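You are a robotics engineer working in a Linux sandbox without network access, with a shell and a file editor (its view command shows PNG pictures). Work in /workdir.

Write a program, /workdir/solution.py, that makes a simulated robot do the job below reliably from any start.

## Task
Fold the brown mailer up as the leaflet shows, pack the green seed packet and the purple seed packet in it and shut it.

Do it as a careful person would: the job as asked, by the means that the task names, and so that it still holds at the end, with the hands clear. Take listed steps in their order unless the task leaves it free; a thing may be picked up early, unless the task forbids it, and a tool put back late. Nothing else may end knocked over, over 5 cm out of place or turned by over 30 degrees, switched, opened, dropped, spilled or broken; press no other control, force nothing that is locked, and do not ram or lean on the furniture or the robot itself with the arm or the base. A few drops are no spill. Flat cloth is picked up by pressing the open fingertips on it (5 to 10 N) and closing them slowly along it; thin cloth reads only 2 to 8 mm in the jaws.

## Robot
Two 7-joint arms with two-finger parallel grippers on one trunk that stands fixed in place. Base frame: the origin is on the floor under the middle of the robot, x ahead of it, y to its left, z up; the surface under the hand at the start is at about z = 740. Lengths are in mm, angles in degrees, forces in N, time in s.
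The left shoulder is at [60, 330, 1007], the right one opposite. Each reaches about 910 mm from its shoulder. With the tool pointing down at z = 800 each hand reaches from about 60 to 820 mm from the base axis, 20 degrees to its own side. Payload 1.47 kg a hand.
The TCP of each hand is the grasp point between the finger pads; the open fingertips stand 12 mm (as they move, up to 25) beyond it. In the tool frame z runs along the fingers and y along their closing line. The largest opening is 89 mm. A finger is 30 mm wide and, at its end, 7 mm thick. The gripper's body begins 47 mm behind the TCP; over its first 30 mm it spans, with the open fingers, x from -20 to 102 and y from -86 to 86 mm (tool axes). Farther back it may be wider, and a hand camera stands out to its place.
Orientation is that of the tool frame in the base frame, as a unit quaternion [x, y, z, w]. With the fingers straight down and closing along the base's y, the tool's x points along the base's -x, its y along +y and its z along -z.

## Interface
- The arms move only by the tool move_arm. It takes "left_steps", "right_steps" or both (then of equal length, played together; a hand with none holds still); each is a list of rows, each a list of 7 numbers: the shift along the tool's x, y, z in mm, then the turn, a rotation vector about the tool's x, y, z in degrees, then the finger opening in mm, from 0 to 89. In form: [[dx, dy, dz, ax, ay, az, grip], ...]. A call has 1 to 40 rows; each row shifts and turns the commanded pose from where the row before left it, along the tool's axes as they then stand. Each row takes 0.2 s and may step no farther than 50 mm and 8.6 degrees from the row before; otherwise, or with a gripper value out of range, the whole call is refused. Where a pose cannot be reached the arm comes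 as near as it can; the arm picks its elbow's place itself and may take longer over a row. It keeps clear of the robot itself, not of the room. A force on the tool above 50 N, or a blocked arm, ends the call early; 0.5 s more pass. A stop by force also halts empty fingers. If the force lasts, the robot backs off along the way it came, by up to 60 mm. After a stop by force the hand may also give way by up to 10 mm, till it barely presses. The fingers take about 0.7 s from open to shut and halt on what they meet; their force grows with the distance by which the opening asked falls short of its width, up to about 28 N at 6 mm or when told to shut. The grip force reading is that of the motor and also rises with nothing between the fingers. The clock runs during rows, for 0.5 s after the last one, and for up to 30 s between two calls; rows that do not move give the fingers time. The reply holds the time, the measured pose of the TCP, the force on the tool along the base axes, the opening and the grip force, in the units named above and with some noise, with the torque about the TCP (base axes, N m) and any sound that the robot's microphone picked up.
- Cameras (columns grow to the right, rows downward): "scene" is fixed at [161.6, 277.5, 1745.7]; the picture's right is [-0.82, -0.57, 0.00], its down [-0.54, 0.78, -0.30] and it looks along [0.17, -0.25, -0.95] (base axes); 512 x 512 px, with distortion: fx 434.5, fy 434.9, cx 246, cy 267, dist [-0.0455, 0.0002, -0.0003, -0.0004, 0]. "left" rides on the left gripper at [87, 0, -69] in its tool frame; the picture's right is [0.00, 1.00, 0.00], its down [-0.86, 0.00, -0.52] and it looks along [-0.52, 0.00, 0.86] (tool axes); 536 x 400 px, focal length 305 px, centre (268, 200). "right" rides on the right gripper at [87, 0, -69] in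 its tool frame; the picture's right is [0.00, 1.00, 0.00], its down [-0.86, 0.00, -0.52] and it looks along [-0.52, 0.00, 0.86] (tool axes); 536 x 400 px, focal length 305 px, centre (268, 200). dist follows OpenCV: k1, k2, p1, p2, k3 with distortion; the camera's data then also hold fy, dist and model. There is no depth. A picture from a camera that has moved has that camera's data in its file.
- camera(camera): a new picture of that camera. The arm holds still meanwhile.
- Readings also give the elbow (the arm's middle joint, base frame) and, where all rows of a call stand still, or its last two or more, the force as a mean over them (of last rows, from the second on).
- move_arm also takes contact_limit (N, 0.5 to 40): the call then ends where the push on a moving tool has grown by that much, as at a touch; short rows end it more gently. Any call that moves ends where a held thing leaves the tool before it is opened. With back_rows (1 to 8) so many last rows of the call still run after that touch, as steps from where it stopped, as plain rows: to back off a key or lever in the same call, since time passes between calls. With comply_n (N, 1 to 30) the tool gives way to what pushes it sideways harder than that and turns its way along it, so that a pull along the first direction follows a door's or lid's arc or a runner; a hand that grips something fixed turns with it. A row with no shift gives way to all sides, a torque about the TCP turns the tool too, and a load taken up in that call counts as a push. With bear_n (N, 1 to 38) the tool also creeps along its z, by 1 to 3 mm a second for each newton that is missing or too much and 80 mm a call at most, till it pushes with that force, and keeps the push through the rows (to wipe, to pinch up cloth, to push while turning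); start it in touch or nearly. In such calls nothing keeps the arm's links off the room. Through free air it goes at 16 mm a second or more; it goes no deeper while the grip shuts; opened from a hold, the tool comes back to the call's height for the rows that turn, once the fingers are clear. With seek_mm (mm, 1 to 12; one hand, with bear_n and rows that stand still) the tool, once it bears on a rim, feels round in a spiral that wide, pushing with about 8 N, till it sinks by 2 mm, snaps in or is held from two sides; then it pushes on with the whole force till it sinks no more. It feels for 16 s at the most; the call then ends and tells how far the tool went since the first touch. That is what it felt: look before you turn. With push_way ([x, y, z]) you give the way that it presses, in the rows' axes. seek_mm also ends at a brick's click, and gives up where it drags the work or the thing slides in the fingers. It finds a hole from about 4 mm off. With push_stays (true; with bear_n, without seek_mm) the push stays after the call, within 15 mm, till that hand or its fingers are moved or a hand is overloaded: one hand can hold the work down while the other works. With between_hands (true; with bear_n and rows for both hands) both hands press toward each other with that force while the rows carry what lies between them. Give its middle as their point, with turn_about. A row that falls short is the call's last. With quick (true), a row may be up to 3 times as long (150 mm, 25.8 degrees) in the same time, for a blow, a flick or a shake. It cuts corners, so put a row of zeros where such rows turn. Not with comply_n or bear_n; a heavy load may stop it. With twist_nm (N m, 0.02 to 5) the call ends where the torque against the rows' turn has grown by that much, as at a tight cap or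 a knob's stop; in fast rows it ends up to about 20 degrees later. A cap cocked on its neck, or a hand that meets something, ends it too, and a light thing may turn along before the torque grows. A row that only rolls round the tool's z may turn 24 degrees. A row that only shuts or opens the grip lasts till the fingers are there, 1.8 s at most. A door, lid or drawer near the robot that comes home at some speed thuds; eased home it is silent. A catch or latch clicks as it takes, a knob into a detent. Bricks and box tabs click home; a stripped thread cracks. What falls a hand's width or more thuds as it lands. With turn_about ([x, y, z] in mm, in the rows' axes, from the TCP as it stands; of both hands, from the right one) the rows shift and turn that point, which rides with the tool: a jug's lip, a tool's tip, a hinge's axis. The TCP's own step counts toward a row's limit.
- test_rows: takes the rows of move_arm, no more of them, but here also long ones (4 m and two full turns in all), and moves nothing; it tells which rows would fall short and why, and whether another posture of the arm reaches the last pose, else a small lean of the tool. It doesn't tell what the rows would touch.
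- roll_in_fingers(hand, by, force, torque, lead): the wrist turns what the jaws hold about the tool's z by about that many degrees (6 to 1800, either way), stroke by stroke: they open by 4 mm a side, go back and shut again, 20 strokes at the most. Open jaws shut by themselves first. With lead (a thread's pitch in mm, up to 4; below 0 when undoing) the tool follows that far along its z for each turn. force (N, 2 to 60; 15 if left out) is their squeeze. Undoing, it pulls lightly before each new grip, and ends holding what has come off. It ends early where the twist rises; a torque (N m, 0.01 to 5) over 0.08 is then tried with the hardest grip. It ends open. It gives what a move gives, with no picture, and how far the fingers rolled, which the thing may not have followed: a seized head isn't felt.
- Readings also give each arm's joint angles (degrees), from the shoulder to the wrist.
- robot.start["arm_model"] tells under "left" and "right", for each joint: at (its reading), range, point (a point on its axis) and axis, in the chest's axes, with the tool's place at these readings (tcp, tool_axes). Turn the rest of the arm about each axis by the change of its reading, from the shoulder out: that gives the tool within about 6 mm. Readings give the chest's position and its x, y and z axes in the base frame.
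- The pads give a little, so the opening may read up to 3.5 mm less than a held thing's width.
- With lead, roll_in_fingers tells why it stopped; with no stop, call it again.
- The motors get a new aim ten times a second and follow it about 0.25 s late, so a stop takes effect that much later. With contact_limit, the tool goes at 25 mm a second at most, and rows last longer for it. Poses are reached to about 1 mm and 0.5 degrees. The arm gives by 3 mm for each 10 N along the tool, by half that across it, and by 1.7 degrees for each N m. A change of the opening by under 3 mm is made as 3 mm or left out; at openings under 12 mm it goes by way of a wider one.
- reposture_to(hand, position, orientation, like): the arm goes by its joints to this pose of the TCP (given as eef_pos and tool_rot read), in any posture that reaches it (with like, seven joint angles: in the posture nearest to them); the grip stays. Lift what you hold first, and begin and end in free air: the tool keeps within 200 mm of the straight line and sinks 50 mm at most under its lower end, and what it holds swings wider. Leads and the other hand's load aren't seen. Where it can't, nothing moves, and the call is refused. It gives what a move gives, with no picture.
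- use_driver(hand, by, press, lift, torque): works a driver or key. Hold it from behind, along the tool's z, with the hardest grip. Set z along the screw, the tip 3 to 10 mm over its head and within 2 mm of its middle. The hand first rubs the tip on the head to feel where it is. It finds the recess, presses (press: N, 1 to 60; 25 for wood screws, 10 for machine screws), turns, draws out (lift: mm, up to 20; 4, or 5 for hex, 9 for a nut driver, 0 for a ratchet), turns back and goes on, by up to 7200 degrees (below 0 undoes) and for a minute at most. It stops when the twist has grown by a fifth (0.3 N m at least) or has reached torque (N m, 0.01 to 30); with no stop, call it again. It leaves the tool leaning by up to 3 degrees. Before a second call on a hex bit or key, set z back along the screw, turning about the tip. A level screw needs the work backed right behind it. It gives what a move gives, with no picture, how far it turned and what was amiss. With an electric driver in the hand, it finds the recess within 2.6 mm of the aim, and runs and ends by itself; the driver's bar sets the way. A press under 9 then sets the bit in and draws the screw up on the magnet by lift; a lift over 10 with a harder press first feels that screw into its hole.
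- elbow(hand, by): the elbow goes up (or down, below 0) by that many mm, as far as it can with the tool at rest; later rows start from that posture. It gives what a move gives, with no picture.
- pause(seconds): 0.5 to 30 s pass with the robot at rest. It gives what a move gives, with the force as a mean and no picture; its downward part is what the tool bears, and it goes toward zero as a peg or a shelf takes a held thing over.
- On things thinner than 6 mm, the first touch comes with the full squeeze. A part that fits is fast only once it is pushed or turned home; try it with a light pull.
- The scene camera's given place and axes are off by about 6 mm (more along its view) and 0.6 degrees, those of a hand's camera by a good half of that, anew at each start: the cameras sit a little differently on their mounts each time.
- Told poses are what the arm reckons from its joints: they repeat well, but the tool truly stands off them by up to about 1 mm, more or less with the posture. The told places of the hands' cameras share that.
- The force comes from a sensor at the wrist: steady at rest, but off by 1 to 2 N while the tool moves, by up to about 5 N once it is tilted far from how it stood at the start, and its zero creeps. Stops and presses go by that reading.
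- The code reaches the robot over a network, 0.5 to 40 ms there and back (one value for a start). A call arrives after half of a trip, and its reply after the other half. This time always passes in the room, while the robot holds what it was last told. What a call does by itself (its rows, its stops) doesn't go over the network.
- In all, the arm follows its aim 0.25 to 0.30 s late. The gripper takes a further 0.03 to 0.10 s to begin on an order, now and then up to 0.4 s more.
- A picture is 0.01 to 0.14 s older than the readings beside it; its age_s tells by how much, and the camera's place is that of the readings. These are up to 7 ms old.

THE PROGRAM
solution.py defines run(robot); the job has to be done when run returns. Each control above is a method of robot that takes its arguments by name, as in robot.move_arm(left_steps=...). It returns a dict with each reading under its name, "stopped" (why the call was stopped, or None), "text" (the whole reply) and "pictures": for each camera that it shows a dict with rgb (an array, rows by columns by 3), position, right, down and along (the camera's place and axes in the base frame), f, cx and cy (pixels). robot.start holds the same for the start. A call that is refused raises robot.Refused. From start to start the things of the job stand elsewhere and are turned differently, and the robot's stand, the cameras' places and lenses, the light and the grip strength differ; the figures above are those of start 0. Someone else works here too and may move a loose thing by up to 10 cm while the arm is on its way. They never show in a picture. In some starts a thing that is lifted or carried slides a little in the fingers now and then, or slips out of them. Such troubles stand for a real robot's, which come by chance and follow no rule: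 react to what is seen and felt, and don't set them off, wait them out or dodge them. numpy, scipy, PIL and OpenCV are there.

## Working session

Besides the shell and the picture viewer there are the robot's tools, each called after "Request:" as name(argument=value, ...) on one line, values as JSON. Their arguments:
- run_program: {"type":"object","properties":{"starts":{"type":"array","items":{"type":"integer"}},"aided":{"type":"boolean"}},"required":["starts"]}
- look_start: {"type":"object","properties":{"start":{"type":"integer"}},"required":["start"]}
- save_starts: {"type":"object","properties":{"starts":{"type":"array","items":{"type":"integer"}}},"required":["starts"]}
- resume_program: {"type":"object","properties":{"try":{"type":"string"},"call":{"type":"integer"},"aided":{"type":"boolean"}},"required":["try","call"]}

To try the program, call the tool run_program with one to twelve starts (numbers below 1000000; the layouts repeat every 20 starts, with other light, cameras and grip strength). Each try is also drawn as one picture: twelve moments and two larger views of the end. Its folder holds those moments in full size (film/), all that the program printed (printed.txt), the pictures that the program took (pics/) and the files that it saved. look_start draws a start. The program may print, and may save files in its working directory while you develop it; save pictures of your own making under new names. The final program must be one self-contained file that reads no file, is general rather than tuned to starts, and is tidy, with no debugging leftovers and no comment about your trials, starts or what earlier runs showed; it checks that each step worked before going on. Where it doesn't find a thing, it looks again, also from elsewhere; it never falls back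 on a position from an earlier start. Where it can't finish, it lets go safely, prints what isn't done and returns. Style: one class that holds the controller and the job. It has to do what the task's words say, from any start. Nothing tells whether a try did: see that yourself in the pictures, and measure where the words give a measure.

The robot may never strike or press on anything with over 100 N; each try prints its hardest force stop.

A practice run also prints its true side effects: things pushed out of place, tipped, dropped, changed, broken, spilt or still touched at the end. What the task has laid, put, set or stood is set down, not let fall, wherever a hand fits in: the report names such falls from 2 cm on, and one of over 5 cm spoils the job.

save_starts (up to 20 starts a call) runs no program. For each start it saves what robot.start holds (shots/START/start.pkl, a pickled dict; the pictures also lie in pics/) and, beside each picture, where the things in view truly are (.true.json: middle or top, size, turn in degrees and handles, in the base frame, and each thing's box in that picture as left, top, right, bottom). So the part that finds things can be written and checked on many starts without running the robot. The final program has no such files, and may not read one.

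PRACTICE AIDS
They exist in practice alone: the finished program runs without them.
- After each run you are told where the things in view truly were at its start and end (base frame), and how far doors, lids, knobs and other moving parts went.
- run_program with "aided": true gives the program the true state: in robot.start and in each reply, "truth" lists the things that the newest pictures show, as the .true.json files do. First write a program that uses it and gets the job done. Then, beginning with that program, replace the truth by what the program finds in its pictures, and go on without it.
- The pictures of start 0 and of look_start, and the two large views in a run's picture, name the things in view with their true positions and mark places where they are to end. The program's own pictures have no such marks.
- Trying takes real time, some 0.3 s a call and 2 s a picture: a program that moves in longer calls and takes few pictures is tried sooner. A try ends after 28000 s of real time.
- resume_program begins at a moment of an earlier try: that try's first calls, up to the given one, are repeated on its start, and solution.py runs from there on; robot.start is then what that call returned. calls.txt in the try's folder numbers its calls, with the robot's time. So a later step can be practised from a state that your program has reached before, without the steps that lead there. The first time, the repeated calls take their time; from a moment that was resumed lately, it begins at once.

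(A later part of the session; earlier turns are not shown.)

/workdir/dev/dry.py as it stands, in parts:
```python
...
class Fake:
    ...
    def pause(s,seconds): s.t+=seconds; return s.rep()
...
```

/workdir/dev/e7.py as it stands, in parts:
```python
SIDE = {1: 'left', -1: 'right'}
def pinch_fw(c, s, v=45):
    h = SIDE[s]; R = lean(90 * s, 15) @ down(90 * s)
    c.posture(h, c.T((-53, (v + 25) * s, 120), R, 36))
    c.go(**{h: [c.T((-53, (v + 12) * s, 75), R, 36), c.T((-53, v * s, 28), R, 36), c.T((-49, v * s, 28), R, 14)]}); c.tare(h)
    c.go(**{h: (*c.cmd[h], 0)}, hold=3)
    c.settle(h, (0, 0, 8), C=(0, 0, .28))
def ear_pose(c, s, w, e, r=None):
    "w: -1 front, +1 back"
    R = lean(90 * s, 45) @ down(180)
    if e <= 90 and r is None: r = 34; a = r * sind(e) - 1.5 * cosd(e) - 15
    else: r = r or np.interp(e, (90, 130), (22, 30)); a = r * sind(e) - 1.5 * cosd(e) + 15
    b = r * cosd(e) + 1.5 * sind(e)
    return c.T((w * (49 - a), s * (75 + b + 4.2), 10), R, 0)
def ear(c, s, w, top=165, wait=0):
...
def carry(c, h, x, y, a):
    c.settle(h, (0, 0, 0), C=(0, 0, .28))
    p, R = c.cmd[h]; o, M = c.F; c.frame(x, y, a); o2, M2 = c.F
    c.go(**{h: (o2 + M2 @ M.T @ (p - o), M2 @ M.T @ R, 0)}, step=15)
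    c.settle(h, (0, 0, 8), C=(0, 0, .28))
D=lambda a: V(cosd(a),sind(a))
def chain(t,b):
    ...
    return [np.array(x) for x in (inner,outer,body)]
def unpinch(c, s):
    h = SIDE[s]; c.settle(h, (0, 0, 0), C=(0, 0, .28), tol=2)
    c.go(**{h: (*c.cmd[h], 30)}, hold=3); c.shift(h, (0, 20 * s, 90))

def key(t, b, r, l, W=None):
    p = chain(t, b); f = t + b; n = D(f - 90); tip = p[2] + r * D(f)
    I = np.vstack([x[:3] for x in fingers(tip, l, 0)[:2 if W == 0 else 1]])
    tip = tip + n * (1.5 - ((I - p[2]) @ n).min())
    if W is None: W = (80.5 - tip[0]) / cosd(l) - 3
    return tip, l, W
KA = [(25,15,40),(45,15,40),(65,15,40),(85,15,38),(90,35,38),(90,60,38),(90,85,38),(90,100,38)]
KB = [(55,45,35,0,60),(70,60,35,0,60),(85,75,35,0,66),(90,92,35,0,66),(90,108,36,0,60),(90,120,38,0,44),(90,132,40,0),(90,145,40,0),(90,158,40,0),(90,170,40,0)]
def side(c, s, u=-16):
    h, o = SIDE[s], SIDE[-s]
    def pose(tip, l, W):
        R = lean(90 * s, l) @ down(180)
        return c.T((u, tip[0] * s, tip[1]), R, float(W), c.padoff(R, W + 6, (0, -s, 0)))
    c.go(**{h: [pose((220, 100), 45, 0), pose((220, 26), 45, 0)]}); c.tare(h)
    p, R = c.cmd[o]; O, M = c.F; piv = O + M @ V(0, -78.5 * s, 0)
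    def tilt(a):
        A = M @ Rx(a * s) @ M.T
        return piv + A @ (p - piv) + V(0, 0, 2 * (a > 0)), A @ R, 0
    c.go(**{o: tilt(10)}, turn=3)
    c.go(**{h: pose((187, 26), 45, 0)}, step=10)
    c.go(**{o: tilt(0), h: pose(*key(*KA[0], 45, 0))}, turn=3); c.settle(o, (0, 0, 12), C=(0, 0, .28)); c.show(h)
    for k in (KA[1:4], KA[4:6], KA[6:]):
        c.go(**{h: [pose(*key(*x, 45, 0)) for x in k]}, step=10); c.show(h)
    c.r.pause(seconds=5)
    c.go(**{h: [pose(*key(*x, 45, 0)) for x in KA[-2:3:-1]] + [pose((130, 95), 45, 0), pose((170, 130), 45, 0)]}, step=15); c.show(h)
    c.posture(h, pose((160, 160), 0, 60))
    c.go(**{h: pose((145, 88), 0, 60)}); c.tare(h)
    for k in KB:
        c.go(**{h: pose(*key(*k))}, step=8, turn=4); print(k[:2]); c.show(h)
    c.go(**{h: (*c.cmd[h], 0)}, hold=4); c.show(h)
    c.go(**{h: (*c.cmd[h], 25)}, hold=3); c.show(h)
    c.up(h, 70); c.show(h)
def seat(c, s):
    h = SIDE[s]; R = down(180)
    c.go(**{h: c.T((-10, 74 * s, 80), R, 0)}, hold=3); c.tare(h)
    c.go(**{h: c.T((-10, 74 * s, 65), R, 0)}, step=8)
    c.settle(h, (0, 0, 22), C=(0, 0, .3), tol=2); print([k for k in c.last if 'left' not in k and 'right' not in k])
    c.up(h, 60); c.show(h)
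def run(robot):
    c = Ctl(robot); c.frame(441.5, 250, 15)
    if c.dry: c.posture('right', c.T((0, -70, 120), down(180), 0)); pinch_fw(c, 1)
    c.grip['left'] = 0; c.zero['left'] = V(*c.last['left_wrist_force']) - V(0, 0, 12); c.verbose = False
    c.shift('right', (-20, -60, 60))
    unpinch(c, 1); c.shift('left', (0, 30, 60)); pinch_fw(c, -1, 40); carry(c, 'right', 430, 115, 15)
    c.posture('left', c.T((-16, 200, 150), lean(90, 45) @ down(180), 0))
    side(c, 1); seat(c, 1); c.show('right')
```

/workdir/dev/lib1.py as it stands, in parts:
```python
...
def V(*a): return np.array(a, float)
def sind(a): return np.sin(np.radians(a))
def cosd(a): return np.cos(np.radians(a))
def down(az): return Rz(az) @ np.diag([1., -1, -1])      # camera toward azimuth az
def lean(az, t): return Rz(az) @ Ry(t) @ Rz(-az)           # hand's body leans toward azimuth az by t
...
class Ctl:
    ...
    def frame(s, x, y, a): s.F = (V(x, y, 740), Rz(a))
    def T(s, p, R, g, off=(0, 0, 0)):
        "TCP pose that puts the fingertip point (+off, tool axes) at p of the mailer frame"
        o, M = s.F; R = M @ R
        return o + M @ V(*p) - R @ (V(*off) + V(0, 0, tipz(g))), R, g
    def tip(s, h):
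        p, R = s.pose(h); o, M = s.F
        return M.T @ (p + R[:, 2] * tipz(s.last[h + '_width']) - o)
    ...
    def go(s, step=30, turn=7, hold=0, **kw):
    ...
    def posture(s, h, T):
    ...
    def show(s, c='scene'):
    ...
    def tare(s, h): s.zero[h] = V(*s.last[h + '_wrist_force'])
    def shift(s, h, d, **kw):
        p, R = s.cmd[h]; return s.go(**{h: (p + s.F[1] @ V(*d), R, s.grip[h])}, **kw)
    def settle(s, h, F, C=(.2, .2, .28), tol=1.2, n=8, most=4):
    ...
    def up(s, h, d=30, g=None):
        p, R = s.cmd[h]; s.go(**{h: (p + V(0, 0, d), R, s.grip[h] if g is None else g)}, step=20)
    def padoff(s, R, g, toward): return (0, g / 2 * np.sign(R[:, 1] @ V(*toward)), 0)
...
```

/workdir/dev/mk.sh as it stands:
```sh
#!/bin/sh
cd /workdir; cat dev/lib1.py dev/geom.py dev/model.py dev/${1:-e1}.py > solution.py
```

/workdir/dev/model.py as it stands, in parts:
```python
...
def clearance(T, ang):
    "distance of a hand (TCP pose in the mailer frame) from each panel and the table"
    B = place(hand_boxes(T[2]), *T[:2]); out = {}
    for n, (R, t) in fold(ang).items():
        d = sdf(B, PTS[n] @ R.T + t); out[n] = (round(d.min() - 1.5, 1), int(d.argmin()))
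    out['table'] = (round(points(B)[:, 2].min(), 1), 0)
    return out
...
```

Request:
resume_program(try="030_start7", call=251, aided=true)

```text
start 7: the program ran to its end; ended at 491 s after 85 calls; force stops 0; side effects: seed box front is still touched; picture: runs/031_start7/film.png
truly, at the start (base frame, mm): brown mailer middle [341.0, 143.0, 741.0], turned -88.0 degrees; seed packet middle [246.0, -74.0, 749.0], turned -6.0 degrees; brown mailer inside top [345.0, 143.0, 743.0], turned -88.0 degrees; seed packet middle [463.0, -40.0, 749.0], turned -101.0 degrees; drive brush middle [436.0, -173.0, 769.0], turned -90.0 degrees; brown mailer left back ear middle [416.0, 242.0, 741.0], turned to 0.0 degrees (shut 90.0, open 0.0); brown mailer left lid wing middle [495.0, 238.0, 741.0], turned to 0.0 degrees (shut 90.0, open 0.0); brown mailer left wall top middle [336.0, 286.0, 741.0], turned to -0.0 degrees (shut 90.0, open 0.0); brown mailer left inner wall middle [335.0, 319.0, 741.0], turned to -0.0 degrees (shut 90.0, open 0.0); brown mailer left outer wall middle [337.0, 252.0, 741.0], turned to -0.0 degrees (shut 90.0, open 0.0); short brush middle [420.0, -241.0, 769.0], turned -90.0 degrees; divider middle [395.0, 511.0, 789.0], turned 0.0 degrees; roller rest middle [420.0, -206.0, 747.0], turned -90.0 degrees; brown mailer back wall middle [421.0, 146.0, 741.0], turned to -0.0 degrees (shut 90.0, open 0.0); brown mailer lid middle [499.0, 149.0, 741.0], turned to -0.0 degrees (shut 90.0, open 0.0); brown mailer right inner wall middle [348.0, -33.0, 741.0], turned to -0.0 degrees (shut 90.0, open 0.0)
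truly, at the end (base frame, mm): brown mailer middle [431.0, 116.0, 742.0], turned -75.0 degrees; seed packet middle [246.0, -74.0, 749.0], turned -6.0 degrees; brown mailer inside top [435.0, 117.0, 744.0], turned -75.0 degrees; seed packet middle [463.0, -40.0, 749.0], turned -101.0 degrees; brown mailer front wall middle [384.0, 104.0, 772.0], turned to 90.4 degrees (shut 90.0, open 0.0); brown mailer right inner wall middle [449.0, 47.0, 774.0], turned to 94.9 degrees (shut 90.0, open 0.0); brown mailer right wall top middle [450.0, 43.0, 803.0], turned to 84.4 degrees (shut 90.0, open 0.0); brown mailer right outer wall middle [451.0, 40.0, 773.0], turned to 89.6 degrees (shut 90.0, open 0.0); brown mailer left lid wing middle [457.0, 215.0, 851.0], turned to 0.1 degrees (shut 90.0, open 0.0); brown mailer left front ear middle [382.0, 188.0, 771.0], turned to 69.6 degrees (shut 90.0, open 0.0); brown mailer left back ear middle [439.0, 199.0, 772.0], turned to 79.9 degrees (shut 90.0, open 0.0); brown mailer lid middle [480.0, 129.0, 851.0], turned to -0.2 degrees (shut 90.0, open 0.0); brown mailer back wall middle [479.0, 129.0, 773.0], turned to 89.0 degrees (shut 90.0, open 0.0); brown mailer tuck flap middle [480.0, 129.0, 925.0], turned to 0.2 degrees (shut 90.0, open 0.0); brown mailer left outer wall middle [404.0, 221.0, 744.0], turned to 4.3 degrees (shut 90.0, open 0.0); brown mailer right lid wing middle [502.0, 43.0, 851.0], turned to 0.4 degrees (shut 90.0, open 0.0)
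truly, parts that move: brown mailer left back ear turns from 90 (shut) to 0 (open) degrees: 0 at the start, 0 to 80 on the way, 79.9 at the end; brown mailer left lid wing turns from 90 (shut) to 0 (open) degrees: 0 at the start, 0 to 0.1 on the way, 0.1 at the end; brown mailer left wall top turns from 90 (shut) to 0 (open) degrees: -0 at the start, -0 to 26.1 on the way, 26.1 at the end; brown mailer left inner wall turns from 90 (shut) to 0 (open) degrees: -0 at the start, -1 to 13.5 on the way, -1 at the end; brown mailer left outer wall turns from 90 (shut) to 0 (open) degrees: -0 at the start, -0 to 16.3 on the way, 4.3 at the end; brown mailer back wall turns from 90 (shut) to 0 (open) degrees: -0 at the start, -0 to 89 on the way, 89 at the end; brown mailer lid turns from 90 (shut) to 0 (open) degrees: -0 at the start, -0.2 to 0.4 on the way, -0.2 at the end; brown mailer right inner wall turns from 90 (shut) to 0 (open) degrees: -0 at the start, -0 to 108.4 on the way, 94.9 at the end
settle l 7 tip [-50.7  45.6  36.5] [-0.6 -0.9  4.7] [-0.5 -0.9  5. ] [-0.4 -0.9  4.8] [-0.3 -0.8  4.9]
settle r 4 tip [-48.1 -39.4  28.7] [-0.5 -0.1  3. ] [-0.8 -0.4  5.7] [-0.3  0.3  5.1] [-1.9 -1.6  7.5]
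settle r 4 tip [-49.1 -40.3  28.3] [-0.7 -0.2  4.7] [-0.1 -0.2  3.3] [-0.2  0.3  2.9] [-0.4  0.1  0.8]
settle r 3 tip [-48.3 -39.8  28.5] [ 0.1 -0.1  0.1] [-0.3  0.1  3. ] [-2.3 -1.5  5.9] [-1.5 -0.9  7.4]
settle r 2 tip [-47.  -40.1  28.3] [-1.4 -0.5  7.7] [-2.3 -2.   9.3] [-3.3 -2.6 11.4]
   T BW=89 FW=89 LFE=74 LIW=13 LOW=16 LWT=21 RBE=89 RFE=89 RIW=95 ROW=90 RWT=85 at=(432.0, 116.0, 742.0, 15.0, 0)
   T LBE=80 LFE=76 LOW=4 RWT=84 at=(433.0, 117.0, 742.0, 15.0, 0)
   T at=(432.0, 117.0, 742.0, 15.0, 0)
   T FW=90
   T LIW=-1
(55, 45)
   T LWT=26
(70, 60)
   T 
(85, 75)
   T 
(90, 92)
   T 
(90, 108)
   T 
(90, 120)
   T 
(90, 132)
   T LFE=86
(90, 145)
   T 
(90, 158)
   T LFE=87
(90, 170)
   T LFE=86
   T LFE=90 at=(432.0, 116.0, 742.0, 15.0, 0)
   T LFE=82
   T 
settle l 7 tip [-7.1 72.  41. ] [ 0.2  0.4 10. ] [ 0.3  0.5 13.7] [-0.1 -0.1 -0.3] [1.2 0.8 4.7]
['stopped', 'text', 'time_s', 'chest position', 'chest axes', 'truth', 'pictures']
   T LFE=70 at=(431.0, 116.0, 742.0, 15.0, 1)
   T
```

```bash
cd /workdir; python3 - <<'E'
src=open('dev/e7.py').read()
src=src.replace("h = SIDE[s]; c.settle(h, (0, 0, 0), C=(0, 0, .28), tol=2)","h = SIDE[s]; c.shift(h, (0, 0, 2))")
src=src.replace("    c.settle(h, (0, 0, 0), C=(0, 0, .28))\n    p, R = c.cmd[h]; o, M = c.F; c.frame","    c.shift(h, (0, 0, 3))\n    p, R = c.cmd[h]; o, M = c.F; c.frame")
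src=src.replace("    side(c, 1); seat","""    ear(c, 1, 1, wait=10); ear(c, 1, -1, wait=10); c.r.pause(seconds=1)
    side(c, 1); seat""")
src=src.replace("print(k[:2]); c.show(h)","k[1] in (92, 145) and c.show(h)")
open('dev/e7.py','w').write(src)
E
cat > /tmp/t.py <<'E'
for n in ('lib1','geom','model','bik','e7'): exec(open(f'/workdir/dev/{n}.py').read())
class C(Ctl):
    def __init__(s): s.F=(np.zeros(3),np.eye(3))
c=C()
for w in (1,-1):
  for e in range(0,166,15):
    cl=clearance(ear_pose(c,1,w,e),dict(FW=90,BW=90,LBE=e if w>0 else 95,LFE=e if w<0 else 0))
    print(w,e,{k:(float(v[0]),v[1]) for k,v in cl.items() if v[0]<8})
E
python3 /tmp/t.py; python3 dev/dry.py e7 | grep -v '^('| tail -30; sh dev/mk.sh e7
```

```text
1 0 {'LBE': (-0.5, 0), 'LOW': (2.9, 6), 'table': (5.8, 0)}
1 15 {'LBE': (-0.0, 0), 'LOW': (2.8, 6), 'table': (5.8, 0)}
1 30 {'LBE': (0.4, 0), 'LOW': (2.8, 6), 'table': (5.8, 0)}
1 45 {'LBE': (0.7, 0), 'LOW': (2.8, 6), 'LLW': (4.5, 5), 'table': (5.8, 0)}
1 60 {'LBE': (0.9, 0), 'LOW': (2.8, 6), 'LLW': (3.8, 12), 'table': (5.8, 0)}
1 75 {'LBE': (1.1, 0), 'LOW': (2.8, 6), 'LLW': (-2.8, 12), 'table': (5.8, 0)}
1 90 {'base': (6.1, 6), 'BW': (2.3, 0), 'LBE': (0.8, 0), 'LOW': (3.0, 6), 'LLW': (-3.5, 12), 'table': (5.8, 0)}
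1 105 {'base': (2.8, 6), 'LBE': (0.7, 0), 'LOW': (2.8, 6), 'table': (5.8, 0)}
1 120 {'base': (2.9, 6), 'LBE': (0.6, 0), 'LOW': (4.5, 7), 'LLW': (4.8, 13), 'table': (5.8, 0)}
1 135 {'base': (3.1, 6), 'LBE': (0.7, 0), 'LOW': (6.3, 7), 'LLW': (1.8, 13), 'table': (5.8, 0)}
1 150 {'base': (2.8, 6), 'LBE': (0.4, 0), 'LLW': (-4.2, 13), 'table': (5.8, 0)}
1 165 {'base': (3.0, 6), 'BW': (7.2, 0), 'lid': (1.7, 12), 'LBE': (-0.0, 0), 'LLW': (-11.1, 13), 'table': (5.8, 0)}
-1 0 {'LFE': (-0.5, 0), 'LOW': (2.8, 6), 'table': (5.8, 0)}
-1 15 {'LFE': (-0.0, 0), 'LOW': (2.8, 6), 'table': (5.8, 0)}
-1 30 {'LFE': (0.3, 0), 'LOW': (2.8, 6), 'table': (5.8, 0)}
-1 45 {'LFE': (0.5, 0), 'LOW': (2.9, 6), 'table': (5.8, 0)}
-1 60 {'LFE': (0.5, 0), 'LOW': (2.8, 6), 'table': (5.8, 0)}
-1 75 {'LFE': (0.4, 0), 'LOW': (2.8, 6), 'table': (5.8, 0)}
-1 90 {'base': (6.1, 6), 'FW': (2.4, 0), 'LFE': (-0.0, 0), 'LOW': (3.0, 6), 'table': (5.8, 0)}
-1 105 {'base': (2.8, 6), 'LFE': (-0.0, 0), 'LBE': (-1.4, 0), 'LOW': (2.8, 6), 'table': (5.8, 0)}
-1 120 {'base': (2.9, 6), 'LFE': (-0.2, 0), 'LBE': (-1.8, 0), 'LOW': (4.5, 7), 'table': (5.8, 0)}
-1 135 {'base': (3.1, 6), 'LFE': (0.5, 0), 'LBE': (0.9, 0), 'LOW': (6.3, 7), 'table': (5.8, 0)}
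-1 150 {'base': (2.8, 6), 'LFE': (0.3, 0), 'LBE': (6.9, 0), 'table': (5.8, 0)}
-1 165 {'base': (3.0, 6), 'FW': (7.2, 0), 'LFE': (-0.0, 0), 'table': (5.8, 0)}
['stopped', 'text', 'time_s']
```

Request:
resume_program(try="030_start7", call=251, aided=true)

```text
start 7: the program ran to its end; ended at 526 s after 87 calls; force stops 0; side effects: seed box front is still touched; seed box left inner is still touched; picture: runs/032_start7/film.png
truly, at the start (base frame, mm): brown mailer middle [341.0, 143.0, 741.0], turned -88.0 degrees; seed packet middle [246.0, -74.0, 749.0], turned -6.0 degrees; brown mailer inside top [345.0, 143.0, 743.0], turned -88.0 degrees; seed packet middle [463.0, -40.0, 749.0], turned -101.0 degrees; drive brush middle [436.0, -173.0, 769.0], turned -90.0 degrees; brown mailer left back ear middle [416.0, 242.0, 741.0], turned to 0.0 degrees (shut 90.0, open 0.0); brown mailer left lid wing middle [495.0, 238.0, 741.0], turned to 0.0 degrees (shut 90.0, open 0.0); brown mailer left wall top middle [336.0, 286.0, 741.0], turned to -0.0 degrees (shut 90.0, open 0.0); brown mailer left inner wall middle [335.0, 319.0, 741.0], turned to -0.0 degrees (shut 90.0, open 0.0); brown mailer left outer wall middle [337.0, 252.0, 741.0], turned to -0.0 degrees (shut 90.0, open 0.0); short brush middle [420.0, -241.0, 769.0], turned -90.0 degrees; divider middle [395.0, 511.0, 789.0], turned 0.0 degrees; roller rest middle [420.0, -206.0, 747.0], turned -90.0 degrees; brown mailer back wall middle [421.0, 146.0, 741.0], turned to -0.0 degrees (shut 90.0, open 0.0); brown mailer lid middle [499.0, 149.0, 741.0], turned to -0.0 degrees (shut 90.0, open 0.0); brown mailer right inner wall middle [348.0, -33.0, 741.0], turned to -0.0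 degrees (shut 90.0, open 0.0)
truly, at the end (base frame, mm): brown mailer middle [433.0, 114.0, 741.0], turned -75.0 degrees; seed packet middle [246.0, -74.0, 749.0], turned -6.0 degrees; brown mailer inside top [437.0, 115.0, 743.0], turned -75.0 degrees; seed packet middle [463.0, -40.0, 749.0], turned -101.0 degrees; brown mailer front wall middle [385.0, 102.0, 772.0], turned to 89.5 degrees (shut 90.0, open 0.0); brown mailer left inner wall middle [410.0, 204.0, 825.0], turned to 23.0 degrees (shut 90.0, open 0.0); brown mailer right inner wall middle [451.0, 45.0, 773.0], turned to 94.8 degrees (shut 90.0, open 0.0); brown mailer right wall top middle [452.0, 42.0, 803.0], turned to 84.5 degrees (shut 90.0, open 0.0); brown mailer right outer wall middle [453.0, 38.0, 772.0], turned to 89.6 degrees (shut 90.0, open 0.0); brown mailer left lid wing middle [461.0, 214.0, 850.0], turned to -0.8 degrees (shut 90.0, open 0.0); brown mailer left wall top middle [406.0, 220.0, 797.0], turned to 41.0 degrees (shut 90.0, open 0.0); brown mailer lid middle [483.0, 127.0, 850.0], turned to 0.1 degrees (shut 90.0, open 0.0); brown mailer left front ear middle [388.0, 179.0, 771.0], turned to 93.0 degrees (shut 90.0, open 0.0); brown mailer left outer wall middle [409.0, 206.0, 768.0], turned to 58.7 degrees (shut 90.0, open 0.0); brown mailer back wall middle [481.0, 127.0, 772.0], turned to 88.7 degrees (shut 90.0, open 0.0); brown mailer left back ear middle [442.0, 193.0, 771.0], turned to 93.3 degrees (shut 90.0, open 0.0)
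truly, parts that move: brown mailer left back ear turns from 90 (shut) to 0 (open) degrees: 0 at the start, 0 to 160.2 on the way, 93.3 at the end; brown mailer left lid wing turns from 90 (shut) to 0 (open) degrees: 0 at the start, -0.9 to 0.1 on the way, -0.8 at the end; brown mailer left wall top turns from 90 (shut) to 0 (open) degrees: -0 at the start, -0 to 98.6 on the way, 41 at the end; brown mailer left inner wall turns from 90 (shut) to 0 (open) degrees: -0 at the start, -0 to 65.3 on the way, 23 at the end; brown mailer left outer wall turns from 90 (shut) to 0 (open) degrees: -0 at the start, -0 to 90.4 on the way, 58.7 at the end; brown mailer back wall turns from 90 (shut) to 0 (open) degrees: -0 at the start, -0 to 88.9 on the way, 88.7 at the end; brown mailer lid turns from 90 (shut) to 0 (open) degrees: -0 at the start, -0 to 0.2 on the way, 0.1 at the end; brown mailer right inner wall turns from 90 (shut) to 0 (open) degrees: -0 at the start, -0 to 94.8 on the way, 94.8 at the end
settle r 4 tip [-48.3 -39.5  28.2] [-0.4 -0.8  2.8] [-0.3 -0.4  4.8] [-0.3 -1.2  5.4] [-1.1 -1.1  7.3]
settle r 2 tip [-48.  -39.1  28.1] [-0.6  1.6  4.9] [0.5 0.6 4.9] [-1.3 -0.6  8. ]
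   T FW=90 LBE=90 LFE=72 LLW=-1 LOW=1 RBE=89 RFE=90 RIW=95 ROW=90 RWT=85 at=(430.0, 116.0, 742.0, 15.0, 0)
   T BW=89 LBE=142 LFE=83 at=(431.0, 116.0, 742.0, 15.0, 0)
   T LBE=160 LFE=82
   T LBE=159 at=(432.0, 115.0, 742.0, 15.0, 0)
   T LBE=95 LFE=66 at=(431.0, 116.0, 742.0, 15.0, 0)
   T LFE=88 at=(431.0, 115.0, 742.0, 15.0, 0)
   T LFE=144
   T LFE=163 at=(430.0, 115.0, 742.0, 15.0, 0)
   T RWT=84 at=(430.0, 115.0, 741.0, 15.0, 0)
   T LBE=80 LFE=97 at=(431.0, 115.0, 742.0, 15.0, 0)
settle r 3 tip [-47.7 -40.8  27.7] [-0.9 -2.   6.9] [-0.9 -1.6  8.6] [-1.4 -2.2 10.5] [-2.2 -2.7 11.9]
   T LIW=8 LOW=25 LWT=8 at=(431.0, 114.0, 742.0, 15.0, 0)
   T LBE=89 LIW=5 LOW=86 LWT=6 at=(432.0, 114.0, 742.0, 15.0, 0)
   T LBE=90 LIW=13 LOW=90 LWT=38
   T LIW=9 LWT=82 at=(432.0, 114.0, 741.0, 15.0, 0)
   T LIW=2 LWT=47 at=(432.0, 115.0, 742.0, 15.0, 0)
   T LIW=6 LOW=89 LWT=80
   T LBE=91 LFE=93 LIW=43 LWT=98
   T LBE=89 LFE=89 LIW=65 LWT=96 at=(432.0, 115.0, 741.0, 15.0, 0)
   T LIW=62 at=(432.0, 115.0, 742.0, 15.0, 0)
   T LIW=34 LOW=51 LWT=56 at=(432.0, 116.0, 742.0, 15.0, 0)
settle l 5 tip [-11.1  75.2  59.3] [-3.   2.8  7.7] [-5.2  6.2 17. ] [-7.7  5.8 19.3] [-8.1  6.2 22.3]
['stopped', 'text', 'time_s', 'chest position', 'chest axes', 'truth', 'pictures']
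   T LBE=93 LFE=93 LIW=23 LOW=59 LWT=41 RFE=89 at=(433.0, 114.0, 741.0, 15.0, 0)
   T
```

```bash
cd /workdir; grep -n "reposture\|pause" runs/032_start7/calls.txt | tail -4; python3 - <<'E'
import cv2,glob,numpy as np
f=sorted(glob.glob('runs/032_start7/pics/*.png'))[-7:-4]
ims=[cv2.resize(cv2.imread(x)[130:400,130:400],None,fx=2,fy=2) for x in f]
cv2.imwrite('pics/a.png',np.hstack(ims))
E
```

```text
287:287 466.9 s pause
291:291 472.0 s pause
306:306 491.8 s pause
309:309 501.5 s reposture_to
```

View /workdir/pics/a.png

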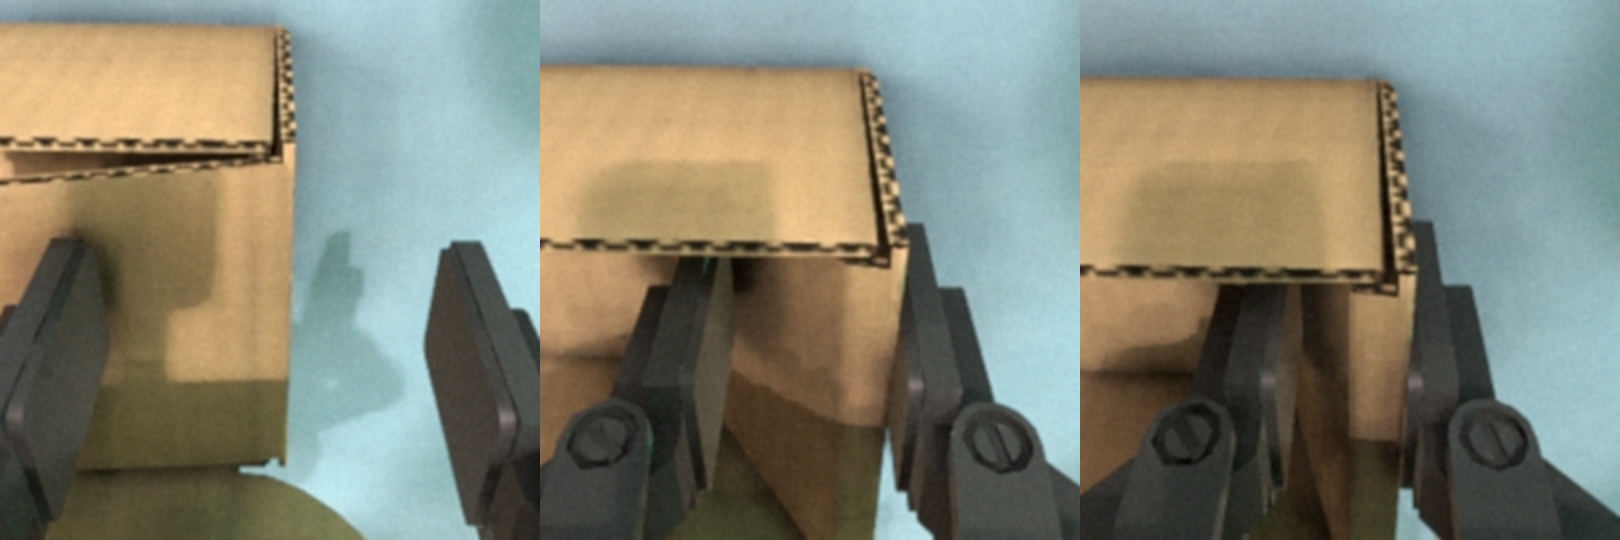

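```bash
cd /workdir; python3 - <<'E'
src=open('dev/e7.py').read()
src=src.replace("if W is None: W = (80.5 - tip[0]) / cosd(l) - 3","if W is None: W = (80.5 - tip[0]) * cosd(l) - (64 - tip[1]) * sind(l) - 3")
src=src.replace("(90,120,38,0,44),(90,132,40,0),(90,145,40,0),(90,158,40,0),(90,170,40,0)]","(90,120,40,0,46),(90,132,44,-2),(90,145,47,-5),(90,158,48,-7)]")
a=src.index("    c.posture(h, pose((160, 160), 0, 60))"); b=src.index("def seat(")
src=src[:a]+'''    c.posture(h, pose((160, 160), 0, 60))
    roll(c, s, u)
def roll(c, s, u=-16):
    h = SIDE[s]
    def pose(tip, l, W):
        R = lean(90 * s, l) @ down(180)
        return c.T((u, tip[0] * s, tip[1]), R, float(W), c.padoff(R, W + 6, (0, -s, 0)))
    c.go(**{h: pose((145, 88), 0, 60)}); c.tare(h); c.verbose = not c.dry
    c.go(**{h: [pose(*key(*k)) for k in KB[:5]]}, step=10); c.show(h)
    for k in KB[5:]: c.go(**{h: pose(*key(*k))}, step=8, turn=4); c.show(h)
    mid = lambda v, l: (c.T((u, v * s, 18), lean(90 * s, l) @ down(180), 14)[:2] + (0,))
    c.go(**{h: (*c.cmd[h], 0)}, hold=3); c.show(h)
    for v, l in ((73.5, -3.5), (75, 0)):
        c.go(**{h: mid(v, l)}, turn=2, hold=1); c.show(h)
    c.go(**{h: (*c.cmd[h], 25)}, hold=3); c.show(h)
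    c.up(h, 70); c.show(h)
'''+src[b:src.index('def run(')]+'''def run(robot):
    c = Ctl(robot); c.frame(432, 115, 15)
    if c.dry: c.posture('left', c.T((0, 170, 160), down(180), 0)); pinch_fw(c, -1, 40)
    c.grip['right'] = 0
    roll(c, 1); c.verbose = False; seat(c, 1); c.show('right')
'''
open('dev/e7.py','w').write(src)
E
python3 dev/dry.py e7 | grep -v '^('| tail -30; sh dev/mk.sh e7
```

```text
['stopped', 'text', 'time_s']
```

Request:
resume_program(try="032_start7", call=309, aided=true)

```text
start 7: the program ran to its end; ended at 525 s after 30 calls; force stops 0; side effects: seed box front is still touched; picture: runs/033_start7/film.png
truly, at the start (base frame, mm): brown mailer middle [341.0, 143.0, 741.0], turned -88.0 degrees; seed packet middle [246.0, -74.0, 749.0], turned -6.0 degrees; brown mailer inside top [345.0, 143.0, 743.0], turned -88.0 degrees; seed packet middle [463.0, -40.0, 749.0], turned -101.0 degrees; drive brush middle [436.0, -173.0, 769.0], turned -90.0 degrees; brown mailer left back ear middle [416.0, 242.0, 741.0], turned to 0.0 degrees (shut 90.0, open 0.0); brown mailer left lid wing middle [495.0, 238.0, 741.0], turned to 0.0 degrees (shut 90.0, open 0.0); brown mailer left wall top middle [336.0, 286.0, 741.0], turned to -0.0 degrees (shut 90.0, open 0.0); brown mailer left inner wall middle [335.0, 319.0, 741.0], turned to -0.0 degrees (shut 90.0, open 0.0); brown mailer left outer wall middle [337.0, 252.0, 741.0], turned to -0.0 degrees (shut 90.0, open 0.0); short brush middle [420.0, -241.0, 769.0], turned -90.0 degrees; divider middle [395.0, 511.0, 789.0], turned 0.0 degrees; roller rest middle [420.0, -206.0, 747.0], turned -90.0 degrees; brown mailer back wall middle [421.0, 146.0, 741.0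], turned to -0.0 degrees (shut 90.0, open 0.0); brown mailer lid middle [499.0, 149.0, 741.0], turned to -0.0 degrees (shut 90.0, open 0.0); brown mailer right inner wall middle [348.0, -33.0, 741.0], turned to -0.0 degrees (shut 90.0, open 0.0)
truly, at the end (base frame, mm): brown mailer middle [432.0, 115.0, 742.0], turned -75.0 degrees; seed packet middle [246.0, -74.0, 749.0], turned -6.0 degrees; brown mailer inside top [436.0, 116.0, 743.0], turned -75.0 degrees; seed packet middle [463.0, -40.0, 749.0], turned -101.0 degrees; brown mailer front wall middle [384.0, 102.0, 772.0], turned to 89.7 degrees (shut 90.0, open 0.0); brown mailer right inner wall middle [450.0, 46.0, 774.0], turned to 94.8 degrees (shut 90.0, open 0.0); brown mailer right wall top middle [451.0, 42.0, 803.0], turned to 84.5 degrees (shut 90.0, open 0.0); brown mailer right outer wall middle [452.0, 39.0, 772.0], turned to 89.6 degrees (shut 90.0, open 0.0); brown mailer left lid wing middle [458.0, 214.0, 850.0], turned to -0.8 degrees (shut 90.0, open 0.0); brown mailer left wall top middle [412.0, 188.0, 802.0], turned to 94.0 degrees (shut 90.0, open 0.0); brown mailer lid middle [480.0, 128.0, 850.0], turned to 0.1 degrees (shut 90.0, open 0.0); brown mailer tuck flap middle [481.0, 128.0, 924.0], turned to 0.2 degrees (shut 90.0, open 0.0); brown mailer left inner wall middle [413.0, 184.0, 772.0], turned to 85.3 degrees (shut 90.0, open 0.0); brown mailer left outer wall middle [412.0, 191.0, 772.0], turned to 89.6 degrees (shut 90.0, open 0.0); brown mailer back wall middle [479.0, 128.0, 772.0], turned to 89.3 degrees (shut 90.0, open 0.0); brown mailer left front ear middle [386.0, 180.0, 771.0], turned to 89.9 degrees (shut 90.0, open 0.0)
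truly, parts that move: brown mailer left back ear turns from 90 (shut) to 0 (open) degrees: 0 at the start, 0 to 160.2 on the way, 89.8 at the end; brown mailer left lid wing turns from 90 (shut) to 0 (open) degrees: 0 at the start, -0.9 to 0.1 on the way, -0.8 at the end; brown mailer left wall top turns from 90 (shut) to 0 (open) degrees: -0 at the start, -0 to 98.7 on the way, 94 at the end; brown mailer left inner wall turns from 90 (shut) to 0 (open) degrees: -0 at the start, -0 to 110.5 on the way, 85.3 at the end; brown mailer left outer wall turns from 90 (shut) to 0 (open) degrees: -0 at the start, -0 to 90.4 on the way, 89.6 at the end; brown mailer back wall turns from 90 (shut) to 0 (open) degrees: -0 at the start, -0 to 89.3 on the way, 89.3 at the end; brown mailer lid turns from 90 (shut) to 0 (open) degrees: -0 at the start, -0 to 0.2 on the way, 0.1 at the end; brown mailer right inner wall turns from 90 (shut) to 0 (open) degrees: -0 at the start, -0 to 94.8 on the way, 94.8 at the end
503s l tip[-16.4 178.4  87.3] e[-0.3  0.4 -0.7] F[ 0.3  0.2 -0.1] w60.0 
506s l tip[-16.2  71.   57.9] e[-0.1 -0.3  0.3] F[0.3 0.  1.5] w60.4 
   T BW=89 FW=90 LBE=90 LFE=97 LIW=8 LLW=-1 LOW=90 LWT=93 RFE=90 RIW=95 ROW=90 RWT=84 at=(432.0, 115.0, 742.0, 15.0, 0)
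507s l tip[-16.   63.   49.2] e[0.1 0.3 0.8] F[0.  0.4 2.8] w46.4 
   T LFE=94 LIW=15 LOW=88 LWT=99 at=(432.0, 115.0, 741.0, 15.0, 0)
508s l tip[-16.   61.3  39.5] e[-0.   0.3  0.4] F[-1.6  1.5  3.6] w41.0 
   T LBE=91 LFE=92 LIW=29
510s l tip[-16.4  64.2  30.8] e[-0.4 -0.1  0.7] F[-0.4 -0.8  1.3] w38.8 stopped in row 2 (left hand): the held thing left the tool; the comman
510s l tip[-15.8  64.3  30.3] e[0.2 0.  0.2] F[-1.4 -0.9  1.7] w38.4 
   T LIW=44 LOW=89 LWT=98 at=(432.0, 115.0, 742.0, 15.0, 0)
512s l tip[-15.6  69.1  23.4] e[ 0.4 -0.2  0.3] F[-0.3 -0.6  2.2] w31.9 
   T LIW=58 at=(432.0, 115.0, 741.0, 15.0, 0)
513s l tip[-15.2  73.3  23.2] e[0.8 4.2 0.6] F[0.4 9.2 7.1] w13.7 
   T LBE=90 LFE=90 LIW=110 LOW=90 LWT=70 at=(433.0, 112.0, 741.0, 15.0, 0)
514s l tip[-15.1  72.4  22.8] e[ 1.  -1.   4.7] F[-2.3  1.8 11.4] w10.6 
   T 
515s l tip[-14.6  73.3  22.4] e[ 1.4 -1.6  4.3] F[-1.2 -1.2  9.1] w9.1 
   T LIW=108 LWT=72 at=(433.0, 113.0, 742.0, 15.0, 0)
518s l tip[-15.3  74.9  22.4] e[ 0.6 -0.2  4.3] F[-0.3 -0.3  0.3] w25.1 
   T LBE=89 LFE=89 LIW=102 LWT=77 at=(432.0, 115.0, 742.0, 15.0, 0)
519s l tip[-16.1  74.8  87.5] e[-0.2 -0.2 -0.6] F[-0.4  0.2  0.1] w25.1 
   T LWT=78
   > heard: click
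settle l 3 tip [-9.5 72.5 63.2] [-0.  -0.4  1.5] [-2.7  0.2  7.8] [-6.   1.2 15.4] [-8.4  2.7 20.9]
['stopped', 'text', 'time_s', 'chest position', 'chest axes', 'truth', 'pictures']
   T LBE=90 LIW=85 LWT=94 at=(432.0, 115.0, 741.0, 15.0, 0)
   T LFE=90 at=(432.0, 115.0, 742.0, 15.0, 0)
```

```bash
cd /workdir; tail -2 runs/033_start7/calls.txt
python3 - <<'E'
src=open('dev/e7.py').read()
pre=src[:src.index('D=lambda')]; un=src[src.index('def unpinch'):src.index('def key(')]
open('dev/e8.py','w').write(pre+un+'''
def wing_pose(c, s, e, give=0):
    R = lean(90 * s, 55) @ down(180)
    if e <= 90: r = 34; a = r * sind(e) - 1.5 * cosd(e) - 15
    else: r = np.interp(e, (90, 130), (22, 30)); a = r * sind(e) - 1.5 * cosd(e) + 15
    b = r * cosd(e) + 1.5 * sind(e)
    return c.T((49 - a - 5 * cosd(e) * (e > 15) + give, s * (67 + b + 3.4), 102), R, 0)
def wing(c, s, top=165, wait=10):
    h = SIDE[s]; at = lambda e: wing_pose(c, s, e); mv = lambda T, *d: (T[0] + c.F[1] @ V(*d), *T[1:])
    T = mv(at(0), 14, 0, 0)
    c.posture(h, mv(T, 0, 90 * s, 60))
    c.go(**{h: [mv(T, 0, 40 * s, 10), T]}); c.tare(h)
    for rg in (range(0, 46, 15), range(55, 91, 7), range(95, 136, 10), range(145, top + 1, 10)):
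        c.go(**{h: [at(e) for e in rg]}, step=10); c.show(h)
    if wait: c.r.pause(seconds=wait)
    c.go(**{h: [at(e) for e in range(top - 10, 94, -10)] + [mv(at(95), 0, 15 * s, 5), mv(at(95), 0, 80 * s, 50)]}, step=15); c.show(h)
def run(robot):
    c = Ctl(robot); c.frame(432, 115, 15)
    if c.dry: c.posture('left', c.T((0, 70, 160), down(180), 0)); pinch_fw(c, -1, 40)
    c.grip['right'] = 0
    c.shift('left', (-30, 120, 60)); wing(c, 1); c.verbose = False
    unpinch(c, -1); c.shift('right', (0, -80, 60)); pinch_fw(c, 1, 40); c.verbose = not c.dry
    wing(c, -1, wait=3); c.verbose = False
    unpinch(c, 1); c.show('left'); c.r.pause(seconds=1)
''')
E
cat > /tmp/t.py <<'E'
for n in ('lib1','geom','model','bik','e8'): exec(open(f'/workdir/dev/{n}.py').read())
class C(Ctl):
    def __init__(s): s.F=(np.zeros(3),np.eye(3))
c=C(); box={k:90 for k in 'FW BW LBE LFE RBE RFE LOW ROW LWT RWT LIW RIW'.split()}
for e in range(0,166,15):
    cl=clearance(wing_pose(c,1,e),dict(box,LLW=e,lid=10*cosd(e)))
    print(e,{k:(float(v[0]),v[1]) for k,v in cl.items() if v[0]<8})
E
python3 /tmp/t.py; python3 dev/dry.py e8 | grep -v '^('| tail -30; sh dev/mk.sh e8
```

```text
338 524.9 s camera
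339 524.9 s camera
0 {'LLW': (5.6, 6)}
15 {'LLW': (6.9, 6)}
30 {'LLW': (1.9, 0)}
45 {'LLW': (1.3, 0)}
60 {'LLW': (0.8, 0)}
75 {'LLW': (0.7, 0)}
90 {'lid': (2.3, 0), 'LLW': (0.5, 0)}
105 {'LLW': (0.5, 0)}
120 {'LLW': (0.6, 0)}
135 {'LLW': (1.4, 0)}
150 {'LLW': (1.8, 0)}
165 {'LLW': (2.1, 0)}
```

Request:
resume_program(try="033_start7", call=337, aided=true)

```text
start 7: the program ran to its end; ended at 591 s after 42 calls; force stops 0; side effects: none; picture: runs/034_start7/film.png
truly, at the start (base frame, mm): brown mailer middle [341.0, 143.0, 741.0], turned -88.0 degrees; seed packet middle [246.0, -74.0, 749.0], turned -6.0 degrees; brown mailer inside top [345.0, 143.0, 743.0], turned -88.0 degrees; seed packet middle [463.0, -40.0, 749.0], turned -101.0 degrees; drive brush middle [436.0, -173.0, 769.0], turned -90.0 degrees; brown mailer left back ear middle [416.0, 242.0, 741.0], turned to 0.0 degrees (shut 90.0, open 0.0); brown mailer left lid wing middle [495.0, 238.0, 741.0], turned to 0.0 degrees (shut 90.0, open 0.0); brown mailer left wall top middle [336.0, 286.0, 741.0], turned to -0.0 degrees (shut 90.0, open 0.0); brown mailer left inner wall middle [335.0, 319.0, 741.0], turned to -0.0 degrees (shut 90.0, open 0.0); brown mailer left outer wall middle [337.0, 252.0, 741.0], turned to -0.0 degrees (shut 90.0, open 0.0); short brush middle [420.0, -241.0, 769.0], turned -90.0 degrees; divider middle [395.0, 511.0, 789.0], turned 0.0 degrees; roller rest middle [420.0, -206.0, 747.0], turned -90.0 degrees; brown mailer back wall middle [421.0, 146.0, 741.0], turned to -0.0 degrees (shut 90.0, open 0.0); brown mailer lid middle [499.0, 149.0, 741.0], turned to -0.0 degrees (shut 90.0, open 0.0); brown mailer right inner wall middle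 [348.0, -33.0, 741.0], turned to -0.0 degrees (shut 90.0, open 0.0)
truly, at the end (base frame, mm): brown mailer middle [451.0, 110.0, 741.0], turned -77.0 degrees; seed packet middle [246.0, -74.0, 749.0], turned -6.0 degrees; brown mailer inside top [454.0, 111.0, 743.0], turned -77.0 degrees; seed packet middle [463.0, -40.0, 749.0], turned -101.0 degrees; brown mailer right lid wing middle [497.0, 30.0, 844.0], turned to 15.4 degrees (shut 90.0, open 0.0); brown mailer left lid wing middle [448.0, 176.0, 838.0], turned to 95.4 degrees (shut 90.0, open 0.0); brown mailer tuck flap middle [461.0, 113.0, 917.0], turned to -11.1 degrees (shut 90.0, open 0.0); brown mailer left wall top middle [434.0, 184.0, 803.0], turned to 83.8 degrees (shut 90.0, open 0.0); brown mailer right wall top middle [467.0, 37.0, 803.0], turned to 85.5 degrees (shut 90.0, open 0.0); brown mailer lid middle [482.0, 117.0, 847.0], turned to 22.4 degrees (shut 90.0, open 0.0); brown mailer left inner wall middle [435.0, 180.0, 774.0], turned to 95.4 degrees (shut 90.0, open 0.0); brown mailer left outer wall middle [433.0, 187.0, 772.0], turned to 89.6 degrees (shut 90.0, open 0.0); brown mailer front wall middle [402.0, 100.0, 772.0], turned to 89.1 degrees (shut 90.0, open 0.0); brown mailer right outer wall middle [468.0, 34.0, 772.0], turned to 89.5 degrees (shut 90.0, open 0.0); brown mailer right inner wall middle [466.0, 41.0, 773.0], turned to 93.8 degrees (shut 90.0, open 0.0); brown mailer right back ear middle [494.0, 43.0, 771.0], turned to 89.4 degrees (shut 90.0, open 0.0)
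truly, parts that move: brown mailer left back ear turns from 90 (shut) to 0 (open) degrees: 0 at the start, 0 to 91 on the way, 89.4 at the end; brown mailer left lid wing turns from 90 (shut) to 0 (open) degrees: 0 at the start, -0.8 to 159.7 on the way, 95.4 at the end; brown mailer left wall top turns from 90 (shut) to 0 (open) degrees: -0 at the start, -0 to 98.7 on the way, 83.8 at the end; brown mailer left inner wall turns from 90 (shut) to 0 (open) degrees: -0 at the start, -0 to 110.5 on the way, 95.4 at the end; brown mailer left outer wall turns from 90 (shut) to 0 (open) degrees: -0 at the start, -0 to 90.4 on the way, 89.6 at the end; brown mailer back wall turns from 90 (shut) to 0 (open) degrees: -0 at the start, -0 to 91.3 on the way, 89 at the end; brown mailer lid turns from 90 (shut) to 0 (open) degrees: -0 at the start, -3.7 to 44.1 on the way, 22.4 at the end; brown mailer right inner wall turns from 90 (shut) to 0 (open) degrees: -0 at the start, -0 to 96.3 on the way, 93.8 at the end
527s l tip[-39.8 193.7 174.2] e[ 0.3 -0.4 -0.9] F[0.  0.1 0.1] w0.0 
535s l tip[ 79.1 103.9 101.8] e[-0.4 -0.5 -0.3] F[-0.8  0.9  0. ] w0.0 
536s l tip[ 38.1  96.4 101.4] e[ 0.5  0.9 -0.6] F[2.  2.1 0. ] w0.0 
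   T BW=91 FW=91 LBE=90 LIW=85 LLW=30 LOW=90 LWT=94 RBE=89 RIW=95 ROW=90 RWT=84 at=(431.0, 114.0, 743.0, 15.0, 2)
538s l tip[ 30.   72.1 101.8] e[ 0.   0.2 -0.3] F[ 0.2  1.9 -0.3] w0.0 
   T LFE=90 LLW=86 at=(433.0, 114.0, 743.0, 14.0, 1) lid=1
540s l tip[ 14.8  50.6 102.2] e[-0.5  0.4  0.1] F[-0.1  2.  -0.2] w0.0 
   T FW=90 LLW=133 at=(433.0, 114.0, 742.0, 14.0, 0) lid=-1
541s l tip[ 29.   42.1 102.4] e[-0.6  0.3  0.3] F[-1.   1.1 -0.4] w0.0 
   T LLW=160 RFE=90 at=(433.0, 115.0, 742.0, 14.0, 0) lid=-3
555s l tip[ 11.6 150.8 152.2] e[0.2 0.9 0.2] F[ 0.5 -0.2 -0.2] w0.0 
   T BW=89 LLW=95 at=(432.0, 115.0, 742.0, 15.0, 0) lid=-2
settle l 3 tip [-37.8  32.8  42.5] [ 2.2 -6.1 -4.3] [-1.5 -3.1  5.2] [-1.4 -2.8  5.1] [-2.4 -1.9  8.3]
571s r tip[  79.2 -104.3  101.3] e[-0.3  0.1 -0.6] F[0.2 0.  0.2] w0.0 
573s r tip[  42.6 -102.   103.5] e[ 4.7 -6.4  1.6] F[ 6.9 -4.2  0.8] w0.0 
   T FW=82 LBE=89 LFE=89 LIW=95 LLW=118 LOW=89 LWT=84 RBE=90 RIW=96 RLW=33 RWT=83 at=(450.0, 112.0, 741.0, 13.0, 0)
575s r tip[ 42.3 -94.5 107. ] e[ 11.5 -22.3   5.4] F[  9.  -22.7   7.2] w0.0 
   T LIW=96 RLW=34 at=(448.0, 113.0, 742.0, 13.0, 0)
577s r tip[ 36.2 -84.1 112.6] e[ 19.7 -33.5  11.1] F[ 3.1 -0.2  0.7] w0.0 stopped in row 6 (right hand): the arm was blocked; the commanded pose
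   T FW=83 LIW=95 LLW=128 LOW=90 RBE=89 RLW=26 at=(440.0, 118.0, 743.0, 12.0, 1)
579s r tip[ 42.5 -64.7 109. ] e[ 12.1 -22.6   7.3] F[  9.6 -24.   12.1] w0.0 
   T LLW=130 RBE=91 RLW=31 ROW=91 at=(438.0, 128.0, 741.0, 14.0, 0) lid=44
586s r tip[   9.8 -149.4  151.2] e[-1.5  0.5 -0.8] F[-0.3  0.6 -0.1] w0.0 
   T FW=88 LLW=133 RIW=94 RLW=15 RWT=86 at=(440.0, 123.0, 746.0, 14.0, 3) lid=28
   T FW=89 LLW=95 ROW=90 TF=-11 at=(451.0, 110.0, 741.0, 13.0, 0) lid=22
```

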